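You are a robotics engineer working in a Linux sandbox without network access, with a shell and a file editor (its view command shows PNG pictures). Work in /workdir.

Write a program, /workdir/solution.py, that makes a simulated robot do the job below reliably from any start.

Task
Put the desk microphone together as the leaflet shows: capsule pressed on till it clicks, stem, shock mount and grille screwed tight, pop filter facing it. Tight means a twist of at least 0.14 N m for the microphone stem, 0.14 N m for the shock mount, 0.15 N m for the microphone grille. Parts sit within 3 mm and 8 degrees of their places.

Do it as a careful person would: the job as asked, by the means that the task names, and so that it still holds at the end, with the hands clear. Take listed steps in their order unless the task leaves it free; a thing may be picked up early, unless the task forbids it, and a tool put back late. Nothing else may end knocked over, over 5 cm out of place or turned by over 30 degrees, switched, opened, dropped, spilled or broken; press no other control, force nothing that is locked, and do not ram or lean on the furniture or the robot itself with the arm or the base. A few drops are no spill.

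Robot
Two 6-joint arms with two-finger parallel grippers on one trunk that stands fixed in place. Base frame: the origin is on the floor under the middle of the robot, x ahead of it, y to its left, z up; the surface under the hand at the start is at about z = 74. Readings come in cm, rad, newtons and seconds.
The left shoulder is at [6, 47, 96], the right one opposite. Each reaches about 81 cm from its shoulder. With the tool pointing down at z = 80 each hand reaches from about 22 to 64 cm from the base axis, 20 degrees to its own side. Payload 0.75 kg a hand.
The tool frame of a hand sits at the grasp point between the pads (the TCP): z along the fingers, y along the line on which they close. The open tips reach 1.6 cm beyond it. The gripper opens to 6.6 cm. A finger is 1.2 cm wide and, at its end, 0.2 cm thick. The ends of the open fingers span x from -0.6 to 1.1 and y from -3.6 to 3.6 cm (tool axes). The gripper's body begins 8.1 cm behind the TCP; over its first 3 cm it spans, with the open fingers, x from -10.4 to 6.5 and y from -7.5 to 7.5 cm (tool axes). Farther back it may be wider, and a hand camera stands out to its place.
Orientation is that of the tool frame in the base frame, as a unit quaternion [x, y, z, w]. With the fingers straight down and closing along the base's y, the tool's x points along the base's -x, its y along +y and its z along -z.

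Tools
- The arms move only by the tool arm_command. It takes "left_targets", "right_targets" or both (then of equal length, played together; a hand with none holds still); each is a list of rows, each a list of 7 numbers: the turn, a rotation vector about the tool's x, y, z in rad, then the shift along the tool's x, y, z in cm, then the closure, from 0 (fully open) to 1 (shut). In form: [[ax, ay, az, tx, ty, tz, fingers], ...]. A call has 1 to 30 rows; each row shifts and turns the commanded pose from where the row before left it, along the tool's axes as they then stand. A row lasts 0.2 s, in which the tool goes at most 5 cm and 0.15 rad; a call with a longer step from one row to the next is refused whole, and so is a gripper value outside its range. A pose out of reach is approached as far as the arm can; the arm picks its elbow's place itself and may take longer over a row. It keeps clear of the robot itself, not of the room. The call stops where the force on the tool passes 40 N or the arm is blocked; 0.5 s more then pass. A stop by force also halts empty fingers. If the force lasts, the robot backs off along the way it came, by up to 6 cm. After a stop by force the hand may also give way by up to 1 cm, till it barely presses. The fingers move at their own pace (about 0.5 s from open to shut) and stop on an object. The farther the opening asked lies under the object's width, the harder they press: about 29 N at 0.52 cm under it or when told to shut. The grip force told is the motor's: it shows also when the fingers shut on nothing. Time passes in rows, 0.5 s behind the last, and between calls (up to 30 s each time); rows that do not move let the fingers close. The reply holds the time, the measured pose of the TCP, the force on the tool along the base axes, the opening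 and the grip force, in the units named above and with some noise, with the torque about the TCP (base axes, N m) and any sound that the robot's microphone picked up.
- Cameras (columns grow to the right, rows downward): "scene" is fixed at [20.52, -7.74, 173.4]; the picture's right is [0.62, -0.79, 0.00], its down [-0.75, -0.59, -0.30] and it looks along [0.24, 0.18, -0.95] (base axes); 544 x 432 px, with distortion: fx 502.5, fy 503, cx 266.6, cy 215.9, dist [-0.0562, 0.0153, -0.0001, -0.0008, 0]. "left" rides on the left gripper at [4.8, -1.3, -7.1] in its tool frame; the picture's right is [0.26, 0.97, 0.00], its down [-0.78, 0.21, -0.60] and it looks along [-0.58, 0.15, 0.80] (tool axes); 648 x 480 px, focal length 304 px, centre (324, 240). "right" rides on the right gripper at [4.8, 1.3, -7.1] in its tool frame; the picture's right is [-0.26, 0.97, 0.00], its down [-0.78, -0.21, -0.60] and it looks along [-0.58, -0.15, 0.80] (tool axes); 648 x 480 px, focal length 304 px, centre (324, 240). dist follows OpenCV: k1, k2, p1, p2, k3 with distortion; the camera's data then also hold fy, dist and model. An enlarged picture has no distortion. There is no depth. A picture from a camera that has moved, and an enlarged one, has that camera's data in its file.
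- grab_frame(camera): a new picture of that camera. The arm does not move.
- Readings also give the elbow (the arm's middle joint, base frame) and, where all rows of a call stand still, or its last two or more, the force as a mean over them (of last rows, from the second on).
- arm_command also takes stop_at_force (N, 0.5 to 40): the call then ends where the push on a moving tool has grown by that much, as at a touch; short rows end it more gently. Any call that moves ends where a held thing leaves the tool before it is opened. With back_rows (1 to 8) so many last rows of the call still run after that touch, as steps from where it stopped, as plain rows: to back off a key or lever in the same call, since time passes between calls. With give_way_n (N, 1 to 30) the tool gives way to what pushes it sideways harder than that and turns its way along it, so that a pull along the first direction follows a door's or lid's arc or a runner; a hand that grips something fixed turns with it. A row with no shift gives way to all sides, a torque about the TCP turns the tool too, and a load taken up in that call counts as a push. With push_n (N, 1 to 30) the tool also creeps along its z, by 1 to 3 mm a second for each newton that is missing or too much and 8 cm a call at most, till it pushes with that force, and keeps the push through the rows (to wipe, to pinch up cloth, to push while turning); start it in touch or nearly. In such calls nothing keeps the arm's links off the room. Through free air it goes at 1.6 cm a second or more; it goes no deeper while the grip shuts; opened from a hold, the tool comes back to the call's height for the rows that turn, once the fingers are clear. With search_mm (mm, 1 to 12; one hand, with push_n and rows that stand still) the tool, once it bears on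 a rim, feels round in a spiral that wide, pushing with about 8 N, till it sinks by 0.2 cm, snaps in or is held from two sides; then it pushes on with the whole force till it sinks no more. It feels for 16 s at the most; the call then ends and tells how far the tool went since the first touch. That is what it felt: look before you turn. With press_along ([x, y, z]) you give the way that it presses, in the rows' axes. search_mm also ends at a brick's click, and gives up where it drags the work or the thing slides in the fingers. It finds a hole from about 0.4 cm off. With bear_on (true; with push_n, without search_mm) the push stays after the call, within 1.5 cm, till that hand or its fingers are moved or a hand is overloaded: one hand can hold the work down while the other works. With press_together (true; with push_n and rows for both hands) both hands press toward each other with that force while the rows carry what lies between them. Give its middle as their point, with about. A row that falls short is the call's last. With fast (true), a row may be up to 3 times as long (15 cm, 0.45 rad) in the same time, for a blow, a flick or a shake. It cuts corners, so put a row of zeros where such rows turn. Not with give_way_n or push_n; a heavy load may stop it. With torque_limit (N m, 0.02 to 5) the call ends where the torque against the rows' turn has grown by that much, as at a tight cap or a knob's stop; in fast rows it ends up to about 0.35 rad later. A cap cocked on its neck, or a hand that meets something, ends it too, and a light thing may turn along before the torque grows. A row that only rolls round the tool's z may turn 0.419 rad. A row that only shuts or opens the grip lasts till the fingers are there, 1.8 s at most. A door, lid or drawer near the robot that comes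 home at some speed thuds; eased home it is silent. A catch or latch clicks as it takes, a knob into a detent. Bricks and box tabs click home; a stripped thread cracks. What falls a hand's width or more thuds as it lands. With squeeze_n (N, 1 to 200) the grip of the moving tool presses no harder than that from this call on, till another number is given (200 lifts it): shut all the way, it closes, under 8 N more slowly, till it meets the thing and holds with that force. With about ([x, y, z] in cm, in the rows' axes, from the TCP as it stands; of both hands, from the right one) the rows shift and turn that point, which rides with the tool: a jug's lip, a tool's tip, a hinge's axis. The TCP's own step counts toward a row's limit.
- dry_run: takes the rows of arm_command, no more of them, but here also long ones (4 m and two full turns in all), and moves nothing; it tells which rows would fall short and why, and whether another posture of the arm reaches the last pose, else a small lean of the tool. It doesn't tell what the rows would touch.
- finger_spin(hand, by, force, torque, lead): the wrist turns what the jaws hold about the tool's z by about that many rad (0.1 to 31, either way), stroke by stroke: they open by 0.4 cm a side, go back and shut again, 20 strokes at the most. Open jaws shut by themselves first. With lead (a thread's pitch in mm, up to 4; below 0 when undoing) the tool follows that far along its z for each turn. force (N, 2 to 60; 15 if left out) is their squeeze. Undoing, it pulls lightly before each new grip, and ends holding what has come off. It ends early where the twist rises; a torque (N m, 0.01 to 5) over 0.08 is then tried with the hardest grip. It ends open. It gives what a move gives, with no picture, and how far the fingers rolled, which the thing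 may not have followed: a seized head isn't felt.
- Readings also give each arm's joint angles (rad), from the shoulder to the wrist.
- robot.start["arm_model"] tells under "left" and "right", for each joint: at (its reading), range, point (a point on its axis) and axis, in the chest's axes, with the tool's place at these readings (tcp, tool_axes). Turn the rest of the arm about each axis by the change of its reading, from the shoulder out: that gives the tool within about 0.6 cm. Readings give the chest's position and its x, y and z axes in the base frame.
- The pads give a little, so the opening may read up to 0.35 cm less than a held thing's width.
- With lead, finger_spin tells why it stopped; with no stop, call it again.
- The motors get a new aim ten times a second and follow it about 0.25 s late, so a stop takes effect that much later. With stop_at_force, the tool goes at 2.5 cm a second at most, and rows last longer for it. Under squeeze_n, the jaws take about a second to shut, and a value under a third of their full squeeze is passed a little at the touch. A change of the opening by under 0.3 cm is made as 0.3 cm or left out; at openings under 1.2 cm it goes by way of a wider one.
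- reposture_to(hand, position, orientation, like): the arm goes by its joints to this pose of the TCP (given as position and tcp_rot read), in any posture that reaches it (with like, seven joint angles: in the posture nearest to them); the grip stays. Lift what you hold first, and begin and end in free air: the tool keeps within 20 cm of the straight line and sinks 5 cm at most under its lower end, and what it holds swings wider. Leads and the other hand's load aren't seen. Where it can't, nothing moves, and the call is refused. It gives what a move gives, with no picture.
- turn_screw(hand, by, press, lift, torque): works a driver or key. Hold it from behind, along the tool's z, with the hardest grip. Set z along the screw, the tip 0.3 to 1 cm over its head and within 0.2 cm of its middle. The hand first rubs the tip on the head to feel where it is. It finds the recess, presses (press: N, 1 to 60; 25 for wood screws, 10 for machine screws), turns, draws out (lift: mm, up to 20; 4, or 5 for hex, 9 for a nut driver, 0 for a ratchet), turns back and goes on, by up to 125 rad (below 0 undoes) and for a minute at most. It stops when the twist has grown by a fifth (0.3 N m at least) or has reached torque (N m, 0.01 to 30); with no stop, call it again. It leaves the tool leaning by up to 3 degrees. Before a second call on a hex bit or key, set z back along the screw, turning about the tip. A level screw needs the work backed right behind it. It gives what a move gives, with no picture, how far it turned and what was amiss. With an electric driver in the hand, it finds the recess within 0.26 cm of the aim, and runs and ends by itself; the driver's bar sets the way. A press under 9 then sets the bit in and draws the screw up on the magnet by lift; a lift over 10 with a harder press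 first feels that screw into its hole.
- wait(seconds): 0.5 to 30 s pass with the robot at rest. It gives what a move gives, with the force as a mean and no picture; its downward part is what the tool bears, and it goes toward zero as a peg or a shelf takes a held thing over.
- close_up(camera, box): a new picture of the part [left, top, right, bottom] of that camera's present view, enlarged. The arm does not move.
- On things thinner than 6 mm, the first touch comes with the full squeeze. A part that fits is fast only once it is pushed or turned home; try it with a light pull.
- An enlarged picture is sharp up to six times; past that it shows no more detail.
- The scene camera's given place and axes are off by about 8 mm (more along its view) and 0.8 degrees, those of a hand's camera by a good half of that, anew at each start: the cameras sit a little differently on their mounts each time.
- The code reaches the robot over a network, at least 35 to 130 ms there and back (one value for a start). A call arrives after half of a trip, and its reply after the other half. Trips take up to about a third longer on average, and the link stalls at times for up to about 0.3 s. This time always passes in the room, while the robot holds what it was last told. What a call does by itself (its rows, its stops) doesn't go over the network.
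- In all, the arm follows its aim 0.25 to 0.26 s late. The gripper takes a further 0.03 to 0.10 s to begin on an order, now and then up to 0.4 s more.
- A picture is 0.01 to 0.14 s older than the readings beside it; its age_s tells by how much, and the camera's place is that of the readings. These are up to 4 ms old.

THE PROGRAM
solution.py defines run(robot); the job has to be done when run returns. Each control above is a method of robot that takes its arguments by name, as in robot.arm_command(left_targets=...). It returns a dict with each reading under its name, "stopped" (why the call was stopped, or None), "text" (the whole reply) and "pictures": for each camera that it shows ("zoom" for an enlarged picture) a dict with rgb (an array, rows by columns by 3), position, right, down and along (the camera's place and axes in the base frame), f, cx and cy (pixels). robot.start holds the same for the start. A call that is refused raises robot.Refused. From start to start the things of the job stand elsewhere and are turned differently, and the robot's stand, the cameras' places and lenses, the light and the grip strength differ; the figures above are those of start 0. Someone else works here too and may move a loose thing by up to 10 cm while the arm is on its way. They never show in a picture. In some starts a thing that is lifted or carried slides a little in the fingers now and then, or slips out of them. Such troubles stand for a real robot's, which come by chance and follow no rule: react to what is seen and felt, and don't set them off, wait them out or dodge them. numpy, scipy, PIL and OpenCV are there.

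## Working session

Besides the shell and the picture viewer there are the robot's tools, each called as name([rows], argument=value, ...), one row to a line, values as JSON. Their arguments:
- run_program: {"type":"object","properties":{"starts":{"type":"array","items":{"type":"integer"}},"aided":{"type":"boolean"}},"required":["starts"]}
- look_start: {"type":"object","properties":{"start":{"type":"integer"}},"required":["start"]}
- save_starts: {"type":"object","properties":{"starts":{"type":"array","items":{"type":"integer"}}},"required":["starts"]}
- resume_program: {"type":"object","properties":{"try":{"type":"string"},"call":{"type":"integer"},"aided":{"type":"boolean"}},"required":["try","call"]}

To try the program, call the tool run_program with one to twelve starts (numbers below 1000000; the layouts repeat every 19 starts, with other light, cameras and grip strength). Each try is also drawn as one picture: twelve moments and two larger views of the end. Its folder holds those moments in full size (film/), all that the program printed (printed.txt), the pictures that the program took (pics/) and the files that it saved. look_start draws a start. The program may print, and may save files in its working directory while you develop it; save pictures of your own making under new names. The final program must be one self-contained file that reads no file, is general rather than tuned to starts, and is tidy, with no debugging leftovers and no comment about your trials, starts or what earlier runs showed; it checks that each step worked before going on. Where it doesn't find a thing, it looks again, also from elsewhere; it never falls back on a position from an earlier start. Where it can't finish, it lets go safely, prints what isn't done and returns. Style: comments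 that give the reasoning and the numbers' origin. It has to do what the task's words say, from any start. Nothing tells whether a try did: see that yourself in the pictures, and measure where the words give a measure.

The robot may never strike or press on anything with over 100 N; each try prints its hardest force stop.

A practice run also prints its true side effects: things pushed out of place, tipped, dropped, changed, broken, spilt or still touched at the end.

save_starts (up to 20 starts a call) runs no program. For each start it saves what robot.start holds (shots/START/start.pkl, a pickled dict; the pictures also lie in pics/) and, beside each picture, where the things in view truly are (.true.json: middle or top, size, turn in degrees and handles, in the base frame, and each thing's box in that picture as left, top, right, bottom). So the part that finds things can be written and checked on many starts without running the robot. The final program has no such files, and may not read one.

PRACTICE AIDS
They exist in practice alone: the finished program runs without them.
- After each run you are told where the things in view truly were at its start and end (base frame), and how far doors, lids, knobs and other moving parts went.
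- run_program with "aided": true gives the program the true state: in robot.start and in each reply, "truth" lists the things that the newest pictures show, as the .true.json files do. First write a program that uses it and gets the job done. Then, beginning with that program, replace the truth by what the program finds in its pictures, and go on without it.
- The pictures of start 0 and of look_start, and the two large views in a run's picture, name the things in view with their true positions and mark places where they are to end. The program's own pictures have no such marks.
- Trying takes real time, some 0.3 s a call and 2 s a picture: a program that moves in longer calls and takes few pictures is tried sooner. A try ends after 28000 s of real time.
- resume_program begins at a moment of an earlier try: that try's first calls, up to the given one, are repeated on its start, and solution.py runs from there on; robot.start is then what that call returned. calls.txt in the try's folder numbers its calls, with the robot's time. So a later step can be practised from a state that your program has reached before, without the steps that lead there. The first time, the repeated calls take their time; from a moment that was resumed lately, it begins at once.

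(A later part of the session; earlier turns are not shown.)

```bash
cd /workdir; cat src/c_vision.py
```

```text
# ---------------------------------------------------------------- pictures

DESK = grid(np.arange(26, 66, 2), np.arange(-44, 30, 2)) + UP * TABLE  # mostly bare table


def camera_pose(data):
    T = shift(data["position"])
    T[:3, :3] = Rotation.from_matrix(np.c_[data["right"], data["down"], data["along"]]).as_matrix()
    return T


def dimness(colours):
    """A gain that lifts edges on dark parts to about the strength of those on bright ones."""
    return 8 / np.sqrt(colours.mean(-1) + 4)


class Picture:
    """A pinhole picture, its camera's pose, and the solids (with their poses) known to be in the way."""

    def __init__(self, data, pose, blockers=()):
        self.pose, self.blockers = pose, list(blockers)
        self.focal, self.centre = data["f"], np.array([data["cx"], data["cy"]])
        self.size = np.array(data["rgb"].shape[1::-1])
        self.smooth = cv2.GaussianBlur(data["rgb"].astype("f4"), (0, 0), 1.0)

        # The strength of the edges that face each of eight directions, capped so that all clear ones count alike.
        across, down = (cv2.Sobel(self.smooth, -1, *order) / 8 for order in ((1, 0), (0, 1)))
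        gain = dimness(self.smooth)
        along = [norm(across * math.cos(k * np.pi / 8) + down * math.sin(k * np.pi / 8)) * gain for k in range(8)]
        self.facing = [cv2.dilate(np.clip((along[k] - 0.7 * along[k - 4] - 1) * 64, 0, 255).astype(np.uint8), None)
                       for k in range(8)]

        # Each pixel's brightness, blueness and redness, as logs of ratios to the table's colour.
        logs, pixels = np.log(self.smooth + 4), self.project(DESK)
        seen = self.inside(pixels) & ~self.blocked(DESK, self.blockers)
        table = np.median(self.lookup(logs, pixels[seen]) if seen.any() else logs.reshape(-1, 3), 0)
        self.tints = (logs - table) @ np.array([[1 / 3, -1, 1], [1 / 3, 0, -1], [1 / 3, 1, 0]], "f4")
        self.bare = (abs(self.tints - [-0.15, -0.02, 0]) < [0.5, 0.13, 0.065]).all(-1)  # the table, lit or shaded

    @property
    def eye(self):
        return self.pose[:3, 3]

    def project(self, points):
        local = (points - self.eye) @ self.pose[:3, :3]
        return self.focal * local[..., :2] / np.maximum(local[..., 2:], 0.1) + self.centre

    def ray(self, pixel):
        return self.pose[:3, :3] @ np.r_[(pixel - self.centre) / self.focal, 1]

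    def onto(self, pixel, height):
        """The point at that height which the pixel shows (a far one if it looks upward)."""
        ray = self.ray(pixel)
        return self.eye + ray * (height - self.eye[2]) / min(ray[2], -1e-3)

    def scale(self, point):
        """Pixels per cm at that point."""
        return self.focal / norm(point - self.eye)

    def inside(self, pixels, border=3):
        return ((pixels > border) & (pixels < self.size - 1 - border)).all(-1)

    def lookup(self, image, pixels):
        pixels = np.clip(pixels + 0.5, 0, self.size - 1).astype(int)
        return image[pixels[..., 1], pixels[..., 0]]

    def blocked(self, points, blockers):
        hidden, rays = np.zeros(len(points), bool), points - self.eye
        rays /= norm(rays)[:, None]
        for solid, T in blockers:
            towards = apply(T, solid.centre) - self.eye
            close = towards @ towards - (rays @ towards) ** 2 < solid.radius ** 2
            if close.any():
                back = inverse(T)
                hidden[close] |= solid.hides(apply(back, self.eye), apply(back, points[close]))
        return hidden

    def behind(self, pieces):
        """The same picture, with these solids in the way too."""
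        other = copy.copy(self)
        other.blockers = self.blockers + pieces
        return other

    def shows(self, name, T):
        """Whether most of the part would be in view at that pose."""
        points = apply(T, SKIN[name][::len(SKIN[name]) // 20])
        return (self.inside(self.project(points)) & ~self.blocked(points, self.blockers)).mean() > 0.6

    def mask(self, pieces):
        """The pixels covered by these solids, each with its pose."""
        mask = np.zeros(self.size[::-1], np.uint8)
        for solid, T in pieces:
            corners = apply(T, solid.corners)
            if ((corners - self.eye) @ self.pose[:3, 2]).max() > 1:
                cv2.fillConvexPoly(mask, cv2.convexHull(self.project(corners).round().astype("i4")), 1)
        return mask

    def outline(self, solids, T, spacing):
        """The visible edge points of a shape at pose T, their pixels and the edges' normals in the picture."""
        points, directions = outline(solids, apply(inverse(T), self.eye), spacing)
        points = apply(T, points)
        pixels = self.project(points)
        along = self.project(points + 0.01 * directions @ T[:3, :3].T) - pixels
        normals = along[:, ::-1] * [1, -1] / (norm(along)[:, None] + 1e-9)
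        seen = self.inside(pixels) & ~self.blocked(points, self.blockers)
        return points[seen], pixels[seen], normals[seen]

    def match(self, pixels, normals, radius):
        """The best mean strength of edges along an outline moved by up to radius (px), and that move."""
        width = 2 * int(radius) + 1
        ways = np.round(np.arctan2(normals[:, 1], normals[:, 0]) * 8 / np.pi).astype(int) % 8
        scores = sum(cv2.getRectSubPix(self.facing[way], (width, width), pixel, patchType=cv2.CV_32F)
                     for way, pixel in zip(ways, pixels.round()))
        _, score, _, where = cv2.minMaxLoc(scores)
        return score / 255 / len(pixels), np.array(where) - width // 2

    def edges(self, pixels, normals, spread):
        """How far along each normal (px) the likeliest edge lies, and a weight from its strength."""
        reach = int(3 * spread) + 2
        steps = np.arange(-reach - 1, reach + 2)
        line = pixels[:, None] + normals[:, None] * steps[:, None]
        aside = (normals[:, ::-1] * [1, -1])[:, None]
        profile = sum(cv2.remap(self.smooth, (line + k * aside).astype("f4"), None, cv2.INTER_LINEAR,
                                borderMode=cv2.BORDER_REPLICATE) for k in (-1.5, 0, 1.5)) / 3
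        slope = norm(profile[:, 2:] - profile[:, :-2]) / 2
        before, here, after = slope[:, :-2], slope[:, 1:-1], slope[:, 2:]
        strength = here * dimness(profile[:, 2:-2])
        peaks = (here >= after) & (here > before) & (strength > 1.5)  # the grain stays under 1.5
        merit = peaks * np.sqrt(strength) * np.exp(-0.5 * (steps[2:-2] / spread) ** 2)
        best = np.arange(len(pixels)), merit.argmax(1)
        a, b, c = before[best], here[best], after[best]
        found = merit[best] > 0.3
        offsets = steps[2:-2][best[1]] + 0.5 * (a - c) / (a - 2 * b + c - 1e-9)
        return np.where(found, offsets, 0), found * np.minimum(strength[best] / 8, 1)


class Fit:
    """The pose near a guess at which a shape's edges lie best on a picture's.

    sigma tells how far the guess may be off: three turns, then three shifts, along the axes of frame.
    The search begins aside of the guess, and looks for edges as far as reach (cm) at first. quality is the
    share of the visible outline that ends on an edge, information the inverse covariance that the picture gives.
    """

    def __init__(self, picture, solids, guess, sigma, reach=0.4, frame=np.eye(4), aside=np.zeros(3)):
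        axes = np.kron(np.eye(2), frame[:3, :3])
        prior = axes @ np.diag(1 / np.square(sigma)) @ axes.T
        scale = picture.scale(guess[:3, 3])
        self.pose, self.quality, self.information = shift(aside) @ guess, 0.0, np.zeros((6, 6))
        close = max(1, 0.05 * scale)  # the shapes are good to about 0.05 cm
        for spread in np.geomspace(max(reach * scale, 2), 1.5 * close, 7):
            points, pixels, normals = picture.outline(solids, self.pose, 4 / scale)
            if len(points) < 10:
                return
            offsets, strengths = picture.edges(pixels, normals, spread)
            motions = [np.cross(axis, points - self.pose[:3, 3]) for axis in np.eye(3)] + list(np.eye(3))
            J = np.array([((picture.project(points + 1e-3 * m) - pixels) * normals).sum(1) / 1e-3 for m in motions]).T
            change, gone = np.zeros(6), difference(guess, self.pose)
            for _ in range(4):
                misses = offsets - J @ change
                weights = strengths / (1 + (2 * misses / spread) ** 2) ** 2 / spread ** 2
                self.information = J.T @ (J * weights[:, None])
                change = np.linalg.solve(self.information + prior, J.T @ (weights * offsets) - prior @ gone)
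            self.pose = nudged(self.pose, change)
        self.quality = np.mean((abs(misses) < close) & (strengths > 0.2))


def best_fit(picture, solids, guess, sigma, stride=0.3, frame=np.eye(4)):
    """The best of fits begun all round the guess: a single one may cling to the wrong one of two close edges."""
    starts = [np.zeros(3)] + [about(2, k * np.pi / 3) @ X * stride for k in range(6)]
    return max((Fit(picture, solids, guess, sigma, 0.6 * stride, frame, picture.pose[:3, :3] @ start) for start in starts),
               key=lambda fit: fit.quality)


def sighted(picture, solids, guess, span):
    """The guess, swung about the camera to where the shape's outline matches best within span (rad).

    This is for a camera whose aim is not yet known: its error moves and rolls the whole picture.
    """
    _, pixels, normals = picture.outline(solids, guess, 6 / picture.scale(guess[:3, 3]))
    if len(pixels) < 20:
        return guess
    centre = pixels.mean(0)
    _, move, roll = max(((*picture.match((pixels - centre) @ about(2, roll)[:2, :2].T * size + centre, normals,
                                         span * picture.focal), roll)
                         for roll in np.linspace(-span / 2, span / 2, 2 * int(span / 0.06) + 1)
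                         for size in np.linspace(0.94, 1.06, 7)), key=lambda match: match[0])
    ray = picture.ray(centre) / norm(picture.ray(centre))
    swing = aligning(ray, picture.ray(centre + move)) @ turn(ray * roll)
    return shift(picture.eye) @ swing @ shift(-picture.eye) @ guess


def best_match(picture, name, guess, radius):
    """How well the part's outline matches at best when shifted level by up to radius, and the pose there."""
    centre = middle(name, guess)
    _, pixels, normals = picture.outline(SHAPES[name], guess, HEIGHT[name] ** 0.5 / 5)
    if len(pixels) < 20:
        return 0, guess
    score, move = picture.match(pixels, normals, radius * picture.scale(centre))
    return score, shift(picture.onto(picture.project(centre) + move, centre[2]) - centre) @ guess


def likeness(picture, name, fit):
    """The fit's quality, lowered where the colour is wrong or there is no table round it (as in the leaflet)."""
    mask = picture.mask([(solid, fit.pose) for solid in SHAPES[name]])
    clear = picture.mask(picture.blockers) == 0
    inner = (cv2.erode(mask, None) > 0) & clear
    around = (cv2.dilate(mask, None, iterations=int(picture.scale(fit.pose[:3, 3]))) > mask) & clear
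    if not inner.any() or not around.any():
        return 0
    wrong = norm((np.median(picture.tints[inner], 0) - TINTS[name]) / TINT_SPREAD[name])
    return fit.quality * np.exp(-(wrong / 2.5) ** 2) * min(1, 0.5 + picture.bare[around].mean())


def refined(picture, name, guess, tilting=0.01):
    """The likeness and the pose of the part, fitted from a close guess."""
    fit = Fit(picture, SHAPES[name], guess, [tilting, tilting, 0.15, 0.5, 0.5, 0.15 + 2 * tilting])
    return likeness(picture, name, fit), fit.pose


def candidates(picture, name, stances, unexplained):
    """Poses at which the part may be, anywhere in the picture, in any of its stances (heading and tilt).

    The picture is searched in tiles of 4 degrees, within which the outline hardly changes.
    """
    tile, matches, fits = picture.focal / 14, [], []
    room = distance_transform_edt(~unexplained)
    for pixel in grid(*(np.arange(tile / 2, size, tile) for size in picture.size))[:, :2]:
        spot = picture.onto(pixel, TABLE + HEIGHT[name] / 3)
        if picture.lookup(room, pixel) < 0.7 * tile and 20 < spot[0] < 78 and abs(spot[1]) < 46:
            matches += [best_match(picture, name, resting(name, spot, *stance), 0.7 * tile / picture.scale(spot))
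                        for stance in stances]
    for _, T in sorted(matches, key=lambda match: -match[0]):
        if len(fits) < 12 and all(norm(difference(T, other) * [3, 3, 3, 1, 1, 1]) > 1.5 for other in fits):
            fits.append(T)
    return [T for _, T in sorted((refined(picture, name, T) for T in fits), key=lambda found: -found[0])[:5]]


class Calibration:
    """Sightings of the base and of the fingers by the hand cameras, and the arms' errors that explain them."""

    # Expected sizes: the readings are "2 to 6 degrees" off, the cameras half a degree and half a cm.
    SIGMA = np.r_[0.03, 0.012, 0.015, 0.05, 0.03, 0.05, [0.01] * 3, [0.5] * 3]

    def __init__(self, arms):
        self.arms, self.guesses, self.bases, self.sightings, self.fingers = arms, [], [], [], {}

    def new_place(self, base):
        """The base stands somewhere new, at about this pose."""
        self.guesses.append(base)
        self.bases.append(np.zeros(3))

    def base(self, index=-1, change=None):
        yaw, x, y = self.bases[index] if change is None else change
        return nudged(self.guesses[index], np.array([0, 0, yaw, x, y, 0]))

    def add_base(self, arm, picture, fit):
        axes = np.kron(np.eye(2), picture.pose[:3, :3])
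        # Play in the joints adds about 0.1 degree and 0.1 cm to what the picture leaves open.
        covariance = np.linalg.inv(axes.T @ fit.information @ axes) + np.diag([0.002 ** 2] * 3 + [0.1 ** 2] * 3)
        self.sightings.append((self.arms.index(arm), arm.q - arm.errors[:6], inverse(picture.pose) @ fit.pose,
                               np.linalg.inv(np.linalg.cholesky(covariance)), len(self.bases) - 1))
        self.solve()

    def add_fingers(self, arm, pictures):
        """In the median of pictures from many poses only the fingers stay sharp."""
        picture = copy.copy(pictures[0])
        picture.smooth = np.median([p.smooth for p in pictures], 0)
        lines = np.r_[FINGER_LINES, FINGER_LINES * [1, -1, 1]]
        points = np.linspace(lines[:, 0], lines[:, 1], 10)
        for spread in (8, 5, 3, 2):
            picture.pose = arm.on_mount(arm.errors)
            pixels = picture.project(points)
            along = np.gradient(pixels, axis=0).reshape(-1, 2)
            pixels, normals = pixels.reshape(-1, 2), along[:, ::-1] * [1, -1] / norm(along)[:, None]
            offsets, strengths = picture.edges(pixels, normals, spread)
            self.fingers[self.arms.index(arm)] = (picture, points.reshape(-1, 3), pixels + normals * offsets[:, None],
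                                                  normals * strengths[:, None] / spread)
            self.solve()

    def solve(self):
        x = least_squares(self.misfit, np.r_[self.arms[0].errors, self.arms[1].errors, np.ravel(self.bases)],
                          loss="soft_l1", f_scale=2, x_scale="jac", ftol=1e-4).x
        self.arms[0].errors, self.arms[1].errors, self.bases = x[:12], x[12:24], list(x[24:].reshape(-1, 3))

    def misfit(self, x):
        errors, changes = x[:24].reshape(2, 12), x[24:].reshape(-1, 3)
        bases = [self.base(k, change) for k, change in enumerate(changes)]
        mounts = [arm.on_mount(own) for arm, own in zip(self.arms, errors)]
        misses = [weight @ difference(seen, inverse(self.arms[k].chain.tool(q + errors[k, :6]) @ mounts[k]) @ bases[place])
                  for k, q, seen, weight, place in self.sightings]
        for k, (picture, points, pixels, normals) in self.fingers.items():
            picture.pose = mounts[k]
            misses.append(((picture.project(points) - pixels) * normals).sum(1))
        return np.concatenate([*misses, (errors / self.SIGMA).ravel(), (changes / [0.03, 1.5, 1.5]).ravel()])
```

```bash
cd /workdir; cat src/d_arm.py
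```

```text
# ---------------------------------------------------------------- the arms

OPEN = 6.6
LINK_RADIUS = 4.5


def about(axis, angles):
    """Rotation matrices about y (axis 1) or z (axis 2), for one angle or many."""
    R = np.zeros(np.shape(angles) + (3, 3))
    i, j = (axis + 1) % 3, (axis + 2) % 3
    R[..., axis, axis] = 1
    R[..., i, i] = R[..., j, j] = np.cos(angles)
    R[..., j, i] = np.sin(angles)
    R[..., i, j] = -np.sin(angles)
    return R


class Chain:
    """An arm's geometry: shoulder swing and lift, elbow, and a ball wrist (twist, bend, roll).

    The left arm reads its swing, twist and roll the other way round; here both count like the right.
    """

    JOINTS = [0, 1, 3, 4, 5, 6]  # the readings' third joint is fixed

    def __init__(self, model, chest):
        points = np.array(model["point"]) + chest
        self.shoulder = points[1]
        upper = points[3] - points[1]
        self.lengths = norm(np.array([upper, points[5] - points[3], model["tcp"] + chest - points[5]]))
        self.kink = np.arccos(upper[2] / self.lengths[0]) - model["at"][1]
        self.signs = np.where([1, 0, 0, 1, 0, 1], model["axis"][0][2], 1)
        self.limits = np.array(model["range"])[self.JOINTS].T

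    def links(self, q):
        """The elbow's and the wrist's places and the tool's pose, for one set of angles or many."""
        q = np.moveaxis(q, -1, 0)
        swing = about(2, q[0])
        forearm = swing @ about(1, q[1] + q[2])
        elbow = self.shoulder + self.lengths[0] * (swing @ about(1, q[1] + self.kink))[..., 2]
        wrist = elbow + self.lengths[1] * forearm[..., 2]
        T = np.zeros(q.shape[1:] + (4, 4)) + np.eye(4)
        T[..., :3, :3] = forearm @ about(2, q[3]) @ about(1, q[4]) @ about(2, q[5])
        T[..., :3, 3] = wrist + self.lengths[2] * T[..., :3, 2]
        return elbow, wrist, T

    def tool(self, q):
        return self.links(q)[2]

    def to_wrist(self, T):
        return T[:3, 3] - self.lengths[2] * T[:3, 2] - self.shoulder

    def spare(self, T):
        """How much farther the arm could stretch at that tool pose."""
        return self.lengths[:2].sum() - norm(self.to_wrist(T))

    def angles(self, T):
        """The joint angles for a tool pose (stretching as far as it goes), with the wrist bent as at the start."""
        wrist, (upper, fore, _) = self.to_wrist(T), self.lengths
        elbow = np.arccos(np.clip((wrist @ wrist - upper ** 2 - fore ** 2) / (2 * upper * fore), -1, 1))
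        lift = np.arctan2(norm(wrist[:2]), wrist[2]) - np.arctan2(fore * np.sin(elbow), upper + fore * np.cos(elbow))
        R = (about(2, bearing(wrist)) @ about(1, lift + elbow)).T @ T[:3, :3]
        twist = bearing(R[:, 2])
        R = about(2, twist).T @ R
        return np.array([bearing(wrist), lift - self.kink, elbow + self.kink, twist,
                         np.arctan2(R[0, 2], R[2, 2]), np.arctan2(R[1, 0], R[1, 1])])

    def reach(self, T, spare=1.5):
        """The joint angles for T if it leaves that much stretch and 0.2 rad in each joint, else None.

        The wrist stays bent: near straight, small turns of the tool take wild swings of twist and roll.
        """
        if self.spare(T) >= spare:
            q = self.angles(T)
            if (q > self.limits[0] + 0.2).all() and (q < self.limits[1] - 0.2).all() and q[4] > 0.25:
                return q
        return None

    def within(self, T, spare=1.0):
        """The pose, drawn level toward the shoulder as far as it takes to leave that much stretch."""
        wrist = self.to_wrist(T)
        most = np.sqrt(max((self.lengths[:2].sum() - spare) ** 2 - wrist[2] ** 2, 0))
        return shift(wrist * [1, 1, 0] * min(0, most / norm(wrist[:2]) - 1)) @ T

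    def backed(self, T, distance):
        """The pose from which the hand comes in to T."""
        return self.within(T @ shift(-distance * UP), min(1, self.spare(T)))


class Arm:
    """One arm and its camera, moved in true poses: the readings corrected by the calibration."""

    def __init__(self, robot, side):
        self.robot, self.side = robot, side
        self.readings = robot.start
        self.chain = Chain(robot.start["arm_model"][side], np.array(robot.start["chest position"]))
        self.mount = inverse(self.read_pose()) @ camera_pose(robot.start["pictures"][side])
        self.errors = np.zeros(12)  # the joints' zero errors, then the turn and shift of the camera on its mount
        self.slack = np.zeros(6)  # how far friction leaves each joint behind its command
        self.doubt = np.full(6, 10.0)  # the variance of that estimate
        self.gap = OPEN  # the opening asked for
        self.load, self.held = None, np.eye(4)  # the name of the part in the fingers, and its pose in the tool frame

    def read(self, name):
        return self.readings[f"{self.side}_{name}"]

    def read_pose(self):
        return shift(self.read("position")) @ turn(Rotation.from_quat(self.read("tcp_rot")).as_rotvec())

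    @property
    def q(self):
        """The true joint angles. The pose reads finer than the joints, except with the wrist straight."""
        coarse = np.array(self.read("joint angles"))[Chain.JOINTS] * self.chain.signs
        fine = self.chain.angles(self.read_pose())
        return (fine if abs(fine - coarse).max() < 0.02 else coarse) + self.errors[:6]

    @property
    def pose(self):
        return self.chain.tool(self.q)

    def pieces(self):
        """The solids of the fingers and of what they hold, each with its pose."""
        T = self.pose
        fingers = [(solid, T @ shift(Y * side * self.read("finger_gap") / 2)) for side, solid in FINGERS]
        return fingers + [(solid, T @ self.held) for solid in SHAPES.get(self.load, [])]

    def skin(self):
        """Points on the hand and forearm, for the other arm to keep clear of."""
        elbow, wrist, T = self.chain.links(self.q)
        line = np.r_[np.linspace(elbow, wrist, 10), np.linspace(wrist, apply(T, -12 * UP), 4)]
        tube = (line[:, None] + LINK_RADIUS * np.r_[np.eye(3), -np.eye(3)]).reshape(-1, 3)
        return np.concatenate([tube, apply(T, GRIPPER_SKIN)] + [apply(P, solid.corners) for solid, P in self.pieces()[:6]])

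    def distances(self, q, gap, points):
        """How far the points lie from the forearm, hand and load at these joint angles, up to 5 cm.

        The fingers work close to things and are guided by eye, so they are granted 0.7 cm.
        """
        elbow, wrist, T = self.chain.links(q)
        share = np.clip((points - wrist) @ (elbow - wrist) / self.chain.lengths[1] ** 2, 0, 1)
        distances = np.minimum(norm(points - wrist - share[:, None] * (elbow - wrist)) - LINK_RADIUS, 5)
        local = apply(inverse(T), points)
        near = (abs(local - [-2, 0, -6]) < [14, 13, 21]).all(1)
        local = local[near]
        folded = np.c_[local[:, 0], abs(local[:, 1]) - gap / 2, local[:, 2]]
        distances[near] = np.min(
            [distances[near], norm(local - np.clip(local, -20 * UP, -13 * UP)) - LINK_RADIUS]
            + [solid.distance(local) for solid in GRIPPER] + [solid.distance(folded) + 0.7 for _, solid in FINGERS[3:]]
            + [solid.distance(apply(inverse(self.held), local)) + 0.7 for solid in SHAPES.get(self.load, [])], 0)
        return distances

    def clearance(self, q, gap, points):
        """The least distance from the points and from the table."""
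        T = self.chain.tool(q)
        finger = FINGER.reshape(-1, 3) + Y * gap / 2
        tips = apply(T, np.r_[finger, finger * [1, -1, 1]])
        if self.load:
            tips = np.r_[tips, apply(T @ self.held, CORNERS[self.load]) + 0.5 * UP]
        lowest = min(tips[:, 2].min() + 0.7, apply(T, GRIPPER_SKIN)[:, 2].min())
        return min(lowest - TABLE, self.distances(q, gap, points).min())

    def heading(self, point):
        return bearing(point - self.chain.shoulder)

    def on_mount(self, errors):
        """The camera's true pose in the tool frame, given these errors."""
        return shift(errors[9:]) @ self.mount @ turn(errors[6:9])

    def look(self):
        data = self.robot.grab_frame(camera=self.side)["pictures"][self.side]
        return Picture(data, self.pose @ self.on_mount(self.errors), self.pieces())

    def viewpoint(self, target, aside, lean, roll, distance):
        """A tool pose from which the camera sees the target in the upper part of its picture, above the fingers."""
        aim = self.mount[:3, :3] @ [0, -0.42, 1]
        sight = hand_pose(self.heading(target) + aside, lean)
        T = sight @ turn(UP * roll) @ aligning(aim / norm(aim), UP)
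        return placed(T, target - distance * sight[:3, 2] - T[:3, :3] @ self.mount[:3, 3])

    def send(self, steps, **options):
        """Run rows (turn and shift) with the present grip; tells why they were stopped, if they were."""
        rows = [[*map(float, step), 1 - self.gap / OPEN] for step in steps]
        for first in range(0, len(rows), 30):
            self.readings = self.robot.arm_command(**{f"{self.side}_targets": rows[first:first + 30]}, **options)
            if self.readings["stopped"]:
                self.slack, self.doubt = np.zeros(6), np.full(6, 10.0)  # a stop resets the command to the reading
                break
        return self.readings["stopped"]

    def lag(self, q):
        """Sag and friction band of each joint (rad). Both grow with the lever of the hand's weight; the
        factors are the command less the reading, over moves in both directions at several reaches."""
        elbow, _, T = self.chain.links(q)
        out = np.array([np.cos(q[0]), np.sin(q[0]), 0])
        levers = np.array([0, (T[:3, 3] - self.chain.shoulder) @ out, (T[:3, 3] - elbow) @ out, 0, 0, 0])
        return -1e-3 * levers * [0, 0.39, 0.28, 0, 0, 0], 1e-3 * (abs(levers) * [0, 0.285, 0.25, 0, 0, 0] + [2, 0, 0, 3, 4, 3])

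    def follow(self, path, touching=False, **options):
        """Go through these joint angles, one row each, leading every joint by its sag and friction."""
        start, slack, steps = self.q, self.slack, []
        command = self.chain.tool(start - self.errors[:6] + slack + self.lag(start)[0])
        for q in path:
            sag, band = self.lag(q)
            sense = np.clip((q - start) / 2e-3, -1, 1)
            slack = sense * band + (1 - abs(sense)) * np.clip(self.slack, -band, band)
            change = difference(command, self.chain.tool(q - self.errors[:6] + slack + sag))
            count = int(max(norm(change[:3]) / 0.145, norm(change[3:]) / 4.8)) + 1  # a row's limits
            for _ in range(count):
                steps.append((change.reshape(2, 3) @ command[:3, :3]).ravel() / count)
                command = nudged(command, change / count)
        stopped = self.send(steps, **options)
        if not stopped:
            self.slack = q + slack - self.q
        if not stopped and not touching:
            # In free air a joint that moved trails by just its band; what is left over is an error of the estimate.
            moved = self.q - start
            seen = np.where((abs(moved) > 3e-3) & (moved * (q - start) > 0), np.sign(moved) * band,
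                            np.clip(self.slack, -band, band))
            self.doubt += 0.05 + (abs(q - start).max() / 0.1) ** 2
            gain = self.doubt / (self.doubt + 1) * (seen != self.slack)
            self.slack += gain * (seen - self.slack)
            self.doubt *= 1 - gain
        return stopped

    def line(self, goal, step=1.5):
        start = self.pose
        change = difference(start, goal)
        count = int(max(norm(change[:3]) / 0.1, norm(change[3:]) / step)) + 1
        return [self.chain.angles(nudged(start, change * k / count)) for k in range(1, count + 1)]

    def arc(self, corners):
        """Joint angles from corner to corner, spaced to 1.6 cm and 0.12 rad of the tool: a stretched arm
        that is driven faster trails so far that it counts as blocked."""
        path = []
        for a, b in zip(corners, corners[1:]):
            fine = np.linspace(a, b, 60)
            T = self.chain.tool(fine)
            turned = Rotation.from_matrix(T[1:, :3, :3] @ T[:-1, :3, :3].transpose(0, 2, 1)).magnitude()
            rows = np.r_[0, np.cumsum(np.maximum(norm(np.diff(T[:, :3, 3], axis=0)) / 1.6, turned / 0.12))]
            for share in np.interp(np.linspace(0, rows[-1], int(rows[-1]) + 2)[1:], rows, np.linspace(0, 1, 60)):
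                path.append(a + (b - a) * share)
        return path

    def move(self, goal, **options):
        return self.follow(self.line(goal), **options)

    def glide(self, goal, step=1.0):
        """A straight move in short calls, each aimed anew; it keeps within about 0.1 cm of the line."""
        start = self.pose
        change = difference(start, goal)
        count = int(norm(change[3:]) / step) + 1
        for k in range(1, count + 1):
            self.move(nudged(start, change * k / count))

    def ease(self):
        """Take the command back to where the arm stands, so that it stops pushing."""
        self.follow([self.q], touching=True)

    def lower(self, goal, deepest, give=0.25):
        """Feel straight down through goal until the hand trails by give, which takes a few newtons, or is
        deepest below it. Returns the height over goal at which it ended."""
        aim = height = self.pose[2, 3] - goal[2, 3]
        while height - aim < give and height > -deepest:
            aim = min(aim, height) - 0.2
            self.move(shift(UP * aim) @ goal, touching=True)
            height = self.pose[2, 3] - goal[2, 3]
        return height

    def fingers(self, gap):
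        self.gap = min(gap, OPEN)
        self.send([np.zeros(6)])
        return self.read("finger_gap")
```

```bash
cd /workdir; cat src/e_cell.py src/f_plan.py
```

```text
# ---------------------------------------------------------------- the work place

ORDER = ("stem", "mount", "body", "capsule", "grille", "foam", "post", "filter")  # as in the leaflet
LYING = {name: 90 * DEG for name in ORDER} | {"stem": 100 * DEG}  # the tilt of a part on its side
CELLS = grid(np.arange(20, 84), np.arange(-46, 47)) + UP * TABLE


def stances(name, fallen):
    """The headings and tilts in which to look for a part. The stem is laid out lying, the others standing."""
    standing = [(heading, 0) for heading in np.arange(0, 360, 360 if name in ROUND else 8) * DEG]
    if name not in ORDER or not (fallen or name == "stem"):
        return standing
    lying = [(heading, LYING[name]) for heading in np.arange(0, 360, 12) * DEG]
    return standing + lying + [(0, np.pi)] * (fallen and name in ROUND)


class Cell:
    """What is known of the work place, how it is found out, and how a hand gets about in it."""

    def __init__(self, robot):
        self.robot = robot
        self.left, self.right = self.arms = Arm(robot, "left"), Arm(robot, "right")
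        self.calibration = Calibration(self.arms)
        self.scene = camera_pose(robot.start["pictures"]["scene"])
        self.poses = {}  # of the parts that are not in a hand
        self.built = ["base"]
        # Points on all else that stands on the table. Until that is mapped, the hands stay 15 cm up
        # and short of the far edge, where the leaflet stands.
        self.others = CELLS[::3] + UP * np.where(CELLS[::3, :1] > 65, 27, 15)
        self.homes = {arm: self.home(arm) for arm in self.arms}

    # ---- getting about

    def obstacles(self, arm=None, without=()):
        points = [apply(T, SKIN[name]) for name, T in self.poses.items() if name not in without]
        return np.concatenate([self.others] + points + [other.skin() for other in self.arms if arm and other is not arm])

    def home(self, arm):
        """Folded up by the shoulder, swung to where the arm hides least of the table from the scene camera."""
        q = arm.chain.angles(placed(hand_pose(0), arm.chain.shoulder + [22, 0, 8]))
        rays = np.linspace(DESK[::5], self.scene[:3, 3], 30)
        swung = [q + np.eye(6)[0] * angle * DEG for angle in (0, 25, -25, 50, -50, 75, -75)]
        return min(swung, key=lambda q: (arm.distances(q, OPEN, rays.reshape(-1, 3)) < 3).reshape(30, -1).any(0).sum())

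    def route(self, arm, goal):
        """The lowest way to these joint angles that keeps 2.5 cm from everything, or as much as its ends do."""
        points, start, routes = self.obstacles(arm), arm.q, []
        for height, inward in [(0, 0), *itertools.product((10, 14, 18, 23, 28, 34), (0, 8, 18))]:
            vias = []
            for q in (start, goal):
                T = arm.chain.tool(q)
                T[2, 3] = max(T[2, 3], TABLE + height)
                via = arm.chain.angles(arm.chain.within(T, 0.5 + inward))
                vias.append(via if via[4] > 0.25 and abs(via - q)[3:].max() < 0.8 else np.r_[via[:3], q[3:]])
            path = arm.arc([start, *vias, goal] if height else [start, goal])
            room = np.array([arm.clearance(q, arm.gap, points) for q in [start] + path])
            rows = np.arange(len(room))
            wanted = np.minimum(2.5, np.minimum(room[0] + 0.25 * rows, room[-1] + 0.25 * rows[::-1]) - 0.3)
            routes.append(((room - wanted).min(), path))
            if routes[-1][0] >= 0:
                break
        margin, path = max(routes, key=lambda route: route[0])
        if margin < -1.8:
            raise Trouble(f"no free way for the {arm.side} hand")
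        return path

    def travel(self, arm, goal):
        """Go to these joint angles, round whatever is known."""
        for _ in range(3):
            if abs(arm.q - goal).max() < 0.01 or not arm.follow(self.route(arm, goal)):
                return
            if arm.load and arm.read("finger_gap") < 0.3:
                break
        raise Trouble(f"the {arm.side} hand was stopped on its way")

    def use(self, arm):
        """Get the other arm out of the way."""
        for other in self.arms:
            if other is not arm and abs(other.q - self.homes[other]).max() > 0.1:
                self.travel(other, self.homes[other])

    def view(self, arm, target, aside=0, lean=30, roll=0, distance=32):
        """A picture of the target from the free viewpoint nearest to the one asked for (degrees, cm), if any."""
        asked, points = np.array([aside, lean, distance]), self.obstacles(arm)
        options = itertools.product((-25, -12, 0, 12, 25), range(10, 61, 5), (26, 29, 32, 36, 40))
        for aside, lean, distance in sorted(options, key=lambda option: norm((option - asked) / [25, 15, 8])):
            q = arm.chain.reach(arm.viewpoint(target, aside * DEG, lean * DEG, roll * DEG, distance), 2.5)
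            if q is not None and abs(q[3]) < 1.3 and arm.clearance(q, OPEN, points) > 3:
                self.travel(arm, q)
                return [arm.look()]
        return []

    # ---- finding things

    def overview(self):
        """One sharp picture of the work area, pieced together from enlargements of the scene camera's view."""
        self.use(None)
        data = self.robot.start["pictures"]["scene"]
        whole = Picture(data, camera_pose(data))
        zoom = 11 / whole.scale(DESK.mean(0))  # 11 px per cm shows the smallest part 23 px wide
        area = CELLS[CELLS[:, 0] < 77][::7]
        pixels = whole.project(np.r_[area, area + UP * 8])
        pixels = pixels[whole.inside(pixels)]
        low, tile = pixels.min(0), whole.size / zoom
        size = (np.ptp(pixels, axis=0) * zoom).astype(int)
        centre = (whole.centre - low) * zoom
        canvas = np.full((size[1], size[0], 3), 128, np.uint8)
        for index in np.unique((pixels - low) // (0.9 * tile), axis=0):
            corner = np.clip(low + (0.9 * index - 0.05) * tile, 0, whole.size - tile)
            piece = self.robot.close_up(camera="scene", box=[int(v) for v in (*corner, *(corner + tile))])["pictures"]["zoom"]
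            k = whole.focal * zoom / piece["f"]
            cv2.warpAffine(piece["rgb"], np.c_[np.eye(2) * k, centre - k * np.array([piece["cx"], piece["cy"]])],
                           tuple(size.tolist()), canvas, borderMode=cv2.BORDER_TRANSPARENT)
        return Picture(dict(rgb=canvas, f=whole.focal * zoom, cx=centre[0], cy=centre[1]), self.scene)

    def sweep(self):
        """Pictures of the whole table from the hands."""
        pictures = []
        for arm, y in ((self.left, 14), (self.right, -16)):
            self.use(arm)
            for x, roll in ((36, 0), (50, 0), (62, 0)):
                pictures += self.view(arm, np.array([x, y, TABLE]), roll=roll)
        return pictures

    def pieces(self, without=()):
        return [(solid, T) for name, T in self.poses.items() if name not in without for solid in SHAPES[name]]

    def judge(self, name, guess, pictures):
        """The mean likeness in the three best of the nearest pictures that show the place, and the best fit."""
        centre, fits = middle(name, guess), []
        for picture in sorted(pictures, key=lambda picture: -picture.scale(centre)):
            picture = picture.behind(self.pieces([name]))
            if len(fits) < 6 and picture.shows(name, guess):
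                fits.append(refined(picture, name, best_match(picture, name, guess, 1.5)[1]))
        fits = sorted(fits, key=lambda fit: -fit[0])[:3]
        return (np.mean([score for score, _ in fits]), fits[0][1]) if fits else (0, guess)

    def identify(self, names, pictures, fallen=False):
        """Search one picture after the other for these parts; all pictures judge what is found."""
        for picture in pictures:
            names = [name for name in names if name not in self.poses]
            if not names:
                return
            unexplained = ~picture.bare & (cv2.dilate(picture.mask(self.pieces() + picture.blockers), None, iterations=4) == 0)
            found = [(*self.judge(name, T, pictures), name)
                     for name in names for T in candidates(picture, name, stances(name, fallen), unexplained)]
            for score, T, name in sorted(found, key=lambda one: -one[0]):
                apart = all(solid.distance(apply(inverse(P), middle(name, T))) > 0.5 for solid, P in self.pieces())
                if score > 0.42 and apart and name not in self.poses:
                    self.poses[name] = T

    def chart(self, pictures):
        """Map what else stands about: a cell holds something up to where a picture sees the table through it."""
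        voxels = CELLS[:, None] + UP * np.arange(0.5, 28)[:, None]
        free, taken = np.zeros((2, *voxels.shape[:2]))
        for picture in pictures:
            known = picture.mask(self.pieces() + picture.blockers) > 0
            pixels, scale = picture.project(voxels), picture.scale(voxels)
            inside = picture.inside(pixels)
            free += inside & (picture.lookup(distance_transform_edt(picture.bare & ~known), pixels) > 0.5 * scale)
            taken += (inside & ~picture.lookup(picture.bare, pixels)
                      & (picture.lookup(distance_transform_edt(~known), pixels) > scale))
        solid = np.cumprod(free <= 0.1 * taken, 1) > 0
        solid &= (solid & (taken > 0))[:, :3].any(1)[:, None]
        solid &= KDTree(np.concatenate([apply(T, SKIN[name]) for name, T in self.poses.items()])).query(CELLS)[0][:, None] > 1.5
        # What has other things behind it is carved too little; nothing stands free that is much taller than wide.
        solid = solid.reshape(64, 93, -1)
        solid &= np.arange(28) < 4.5 + 3.5 * distance_transform_edt(solid[..., 0])[..., None]
        self.others = voxels[(solid & ~binary_erosion(solid, border_value=1)).reshape(free.shape)]


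# ---------------------------------------------------------------- choosing grips and places

# What each part goes on, and how high its underside is over that one's: at first touch, and when home.
Seat = collections.namedtuple("Seat", "support rim home")
SEATS = {"stem": Seat("base", 3.2, 2.2), "mount": Seat("stem", 4.6, 3.7), "body": Seat("mount", 4.4, 1.65),
         "capsule": Seat("body", 9.15, 8.45), "grille": Seat("body", 8.4, 7.85), "foam": Seat("grille", 4.4, 0.2),
         "post": Seat("base", 2.8, 1.3), "filter": Seat("post", 11.7, 10.2)}
# Where a part is carried: the height over its underside and its width there. The base is slid by its stud.
GRIPS = {"base": (3.45, 0.7), "stem": (2.6, 1.8), "mount": (3.2, 5.4), "body": (6.3, 4.1), "capsule": (1.5, 2.0),
         "grille": (2.6, 4.1), "foam": (3.0, 5.6), "post": (9.4, 1.2), "filter": (9.0, 0.7)}
KNOB = (0.7, 2.7)
# The same for turning the screwed parts, whose axis must then be the tool's: the TCP's height when they are home.
TWISTS = {"stem": (1.9, 2.7), "mount": (3.7, 5.4), "grille": (2.8, 4.1)}
PAD = np.array([0.5, 0, 0.6])  # the middle of the pads, in the tool frame
TURNS = {"base": 1, "post": 4, "filter": 2}  # how many turns about its axis leave a part alike; round ones get 24
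STROKE = 2.2  # the roll joint turns screws between minus and plus this angle

Grasp = collections.namedtuple("Grasp", "tool width cost")  # the tool's pose in the part's frame
Way = collections.namedtuple("Way", "cost arm grasp pose")  # an arm's hold on a part at a pose


def grasps(name):
    """The fingers close across the part's axis and lean along it. Steep leans serve for a part that lies;
    a thin one is then taken with the very tips, which must stay off the table, and the stem also by its knob."""
    headings = range(0, {"base": 360, "post": 90}.get(name, 1), 15)
    most = 50 if name == "base" else 150 if name in ("mount", "capsule") else 120
    found = []
    for heading, lean in itertools.product(headings, range(-most, most + 1, 10)):
        backs = (0, 0.35, 0.6) if name in ("stem", "capsule", "post") and abs(lean) > 30 else (0,)
        for (height, width), back in itertools.product([GRIPS[name]] + [KNOB] * (name == "stem" and lean > 60), backs):
            tool = shift(UP * height) @ hand_pose(heading * DEG, lean * DEG) @ shift(-PAD - UP * back)
            found.append(Grasp(tool, width, 5 * back + (heading > 0 and name == "post") / 2))
    return found


GRASPS = {name: grasps(name) for name in GRIPS}


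def opening(width):
    return min(width + 2, OPEN)


def seat(name, poses):
    """The part's pose when home, upright over the top of its support."""
    support, rim, home = SEATS[name]
    axis = {"stem": STUD, "post": PEG}.get(name, 0)
    top = apply(poses[support], axis + UP * rim)
    return shift(top + UP * (home - rim)) @ turn(UP * bearing(poses["base" if name in ROUND else support][:2, 0]))


def assembled(base, before=None):
    """The poses of the parts that are on the base when the turn of that part comes, or at the end."""
    poses = {"base": base}
    for name in itertools.takewhile(lambda name: name != before, ORDER):
        poses[name] = seat(name, poses)
    return poses


def twisting_pose(arm, name, part, roll):
    """The hand upright over a screwed part, with its roll joint at that angle."""
    centre = apply(part, UP * TWISTS[name][0])
    return placed(hand_pose(arm.heading(centre) - roll), centre)


def effort(arm, q, T):
    """Upright hands with the camera on the near side, and joints far from their ends, are the most exact."""
    return ((np.arccos(-T[2, 2]) / 0.8) ** 2 + (q[3] / 1.2) ** 2 + (q[5] / 2.5) ** 2 + max(0, 2 * T[2, 0])
            + (max(0, 6 - arm.chain.spare(T)) / 3) ** 2 + (max(0, 0.6 - q[4]) / 0.25) ** 2)


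def joined(picks, puts):
    """The cheapest pair of ways that share arm and grasp, after their joint cost."""
    pairs = [(picks[key].cost + puts[key].cost, picks[key], puts[key]) for key in picks if key in puts]
    return min(pairs, key=lambda pair: pair[0], default=(np.inf, None, None))


class Planner(Cell):
    """Chooses which hand takes a part and how, where the microphone is built, and where parts wait."""

    def __init__(self, robot):
        super().__init__(robot)
        self.site = None  # the base's pose for building

    def cloud(self, poses):
        return np.concatenate([self.others] + [apply(T, SKIN[name]) for name, T in poses.items()])

    def room(self, arm, T, gap, points):
        """The least clearance of the hand as it comes in to T."""
        least = np.inf
        for back in (0, 3, 7):
            q = arm.chain.reach(arm.chain.backed(T, back), 0.3)
            least = min(least, 0 if q is None else arm.clearance(q, gap, points))
            if least < 0.8:
                break
        return least

    def ways(self, name, pose, poses=None, among=None):
        """For each arm and grasp, the easiest free hold on the part at that pose, with the others at poses."""
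        points = self.cloud({other: T for other, T in (poses or self.poses).items() if other != name})
        points = points[(norm(points - pose[:3, 3]) < 28) | (points[:, 2] > TABLE + 12)]
        count = TURNS.get(name, 24)
        variants = np.array([pose @ turn(UP * 2 * np.pi * k / count) for k in range(count)])
        found = {}
        for key in among or itertools.product(self.arms, range(len(GRASPS[name]))):
            arm, grasp, options = key[0], GRASPS[name][key[1]], []
            tools = variants @ grasp.tool
            # The hand points down, and closes level or, on a round part that lies, nearly so.
            for k in np.flatnonzero((tools[:, 2, 2] < -0.45) & (abs(tools[:, 2, 1]) < (0.55 if name in ROUND else 0.1))):
                if arm.chain.spare(shift(2.5 * UP) @ tools[k]) > 0.4 and (q := arm.chain.reach(tools[k], 0.4)) is not None:
                    options.append((effort(arm, q, tools[k]) + grasp.cost + 5 * abs(tools[k, 2, 1]), k))
            for cost, k in sorted(options):
                if key in found and cost > found[key].cost:
                    break
                room = self.room(arm, tools[k], opening(grasp.width), points)
                cost += max(0, 2.5 - room) ** 2
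                if room > 0.8 and (key not in found or cost < found[key].cost):
                    found[key] = Way(cost, arm, grasp, variants[k])
        return found

    def steadying(self, poses):
        """The cost and the tool pose of the left hand's hold on the body: level, between mount and grille."""
        centre = poses["body"][:3, 3] + 5.3 * UP
        points, options = self.cloud({name: T for name, T in poses.items() if name not in ROUND[:5]}), [(np.inf, None)]
        for aside in np.arange(-40, 41, 10) * DEG:
            T = placed(hand_pose(self.left.heading(centre) + aside, 88 * DEG), centre) @ shift(-0.4 * X)
            room = self.room(self.left, T, OPEN, points)
            if room > 0.8:
                options.append((effort(self.left, self.left.chain.angles(T), T) / 10 + max(0, 2.5 - room) ** 2, T))
        return min(options, key=lambda option: option[0])

    def lane(self, site):
        """Points on the table that the base passes on its way there."""
        base = self.poses["base"]
        outline = apply(base, SKIN["base"][SKIN["base"][:, 2] < 0.3])
        return np.linspace(outline, outline + site[:3, 3] - base[:3, 3], 20).reshape(-1, 3)

    def hindrance(self, site):
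        """A function that tells how far points lie outside the base's lane and the hands' room round the stud."""
        lane, stud = KDTree(self.lane(site)[:, :2]), apply(site, STUD)
        return lambda points: np.minimum(lane.query(points[..., :2])[0] - 1.8, norm((points - stud)[..., :2]) - 9)

    def in_the_way(self, site):
        outside = self.hindrance(site)
        return [name for name in ROUND if name not in self.built and outside(apply(self.poses[name], SKIN[name])).min() < 0]

    def choose_site(self):
        """The right hand must stand upright over the grille with room to turn, the left reach the body from
        the side, and the post and filter come straight from their board. Few parts should have to be moved."""
        base, sites = self.poses["base"], []
        racked = {name: self.poses[name] for name in RACKED}
        fixed = self.cloud(racked)
        for spot in [apply(base, STUD), *grid(np.arange(33, 50, 2), np.arange(-20, 7, 2))]:
            site = shift((spot - apply(base, STUD)) * [1, 1, 0]) @ base
            poses = assembled(site)
            spare = self.right.chain.spare(twisting_pose(self.right, "grille", poses["grille"], 0))
            if spare > 2.5 and self.hindrance(site)(fixed[fixed[:, 2] < TABLE + 4]).min() > 0:
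                cost = len(self.in_the_way(site)) + norm(site[:3, 3] - base[:3, 3]) / 15 + (max(0, 7 - spare) / 3) ** 2
                sites.append((cost, site))
        picks = {"post": self.ways("post", racked["post"], racked),
                 "filter": self.ways("filter", racked["filter"], {"board": racked["board"]})}
        best = (np.inf, None)
        for cost, site in sorted(sites, key=lambda one: one[0]):
            if cost + 2 > best[0]:  # the holds cost this much at the least
                break
            poses = assembled(site)
            room = min(self.right.clearance(self.right.chain.angles(twisting_pose(self.right, "stem", poses["stem"], roll)),
                                            OPEN, fixed) for roll in np.linspace(-STROKE, STROKE, 12))
            cost += 2 * max(0, 2.5 - room) ** 2 + self.steadying(poses | racked)[0]
            for name in picks:
                if cost < best[0] and picks[name]:
                    puts = self.ways(name, poses[name], assembled(site, name), picks[name])
                    cost += min(20, joined(picks[name], puts)[0] - min(way.cost for way in picks[name].values()))
            best = min(best, (cost, site), key=lambda one: one[0])
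        if best[1] is None:
            raise Trouble("there is no room to build the microphone")
        self.site = best[1]

    def leg(self):
        """A hold on the stud and how far it can slide the base toward the site, the farther the better."""
        base = self.poses["base"]
        way, points = (self.site[:3, 3] - base[:3, 3]) * [1, 1, 0], self.obstacles(without=["base"])
        steps, best = np.linspace(0, way, int(norm(way) / 2) + 2), (np.inf, None, None)
        for pick in self.ways("base", base).values():
            worst = pick.cost
            for k, step in enumerate(steps[1:], 1):
                T = shift(step) @ base @ pick.grasp.tool
                room = self.room(pick.arm, T, opening(pick.grasp.width), points)
                if room < 1:
                    break
                worst = max(worst, effort(pick.arm, pick.arm.chain.angles(T), T) + max(0, 2.5 - room) ** 2)
                best = min(best, ((worst + 3) * len(steps) / k, pick, step), key=lambda one: one[0])
        if best[1] is None:
            raise Trouble("no hand can slide the base")
        return best[1:]

    def onward(self, name):
        """The poses of all parts when this one's turn comes, and the holds in which it can then be seated."""
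        poses = self.poses | ({} if self.built[1:] else {"base": self.site})
        poses |= {other: T for other, T in assembled(poses["base"], name).items() if other not in self.built}
        return poses, self.ways(name, seat(name, poses), poses)

    def staging(self, name, picks):
        """A pick and a put that stand the part on a free spot, or else lay it there so that it can be stood up."""
        later, seatings = self.onward(name)
        spots = grid(np.arange(29, 57, 3), np.arange(-35, 30, 3)) + UP * TABLE
        room = KDTree(self.cloud({other: T for other, T in self.poses.items() if other != name})[:, :2]).query(spots[:, :2])[0]
        room = np.minimum(room - 2.5, self.hindrance(self.site)(spots)) - RADIUS[name]
        # Near the part, with room round it, and about 48 cm from a shoulder, where that hand can lean any way.
        reach = np.min([abs(norm((spots - arm.chain.shoulder)[:, :2]) - 48) for arm in self.arms], 0)
        now = next(iter(picks.values())).pose[:3, 3]
        order = np.argsort(norm(spots - now) / 20 + reach / 6 + np.maximum(0, 5 - room) / 2)
        spots = [spots[k] for k in order if room[k] > 0.5]
        best = (np.inf, None, None)
        for rank, spot in enumerate(spots[:60:2]):
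            if best[0] < 3 + 0.7 * rank:
                return best[1:]
            pose = resting(name, spot)
            cost, pick, put = joined(picks, self.ways(name, pose, among=picks))
            if cost < best[0]:
                cost += min(30, joined(self.ways(name, pose, later, seatings), seatings)[0])
                best = min(best, (cost, pick, put), key=lambda one: one[0])
        for spot in spots[:20:2] if best[1] is None else []:
            standing = self.ways(name, resting(name, spot))
            for heading in np.arange(0, 360, 15) * DEG:
                lying = self.ways(name, resting(name, spot, heading, LYING[name]))
                cost, pick, put = joined(picks, lying)
                best = min(best, (cost + joined(lying, standing)[0], pick, put), key=lambda one: one[0])
            if best[0] < 14:
                break
        if best[0] == np.inf:
            raise Trouble(f"no hand can set the {name} down anywhere")
        return best[1:]
```

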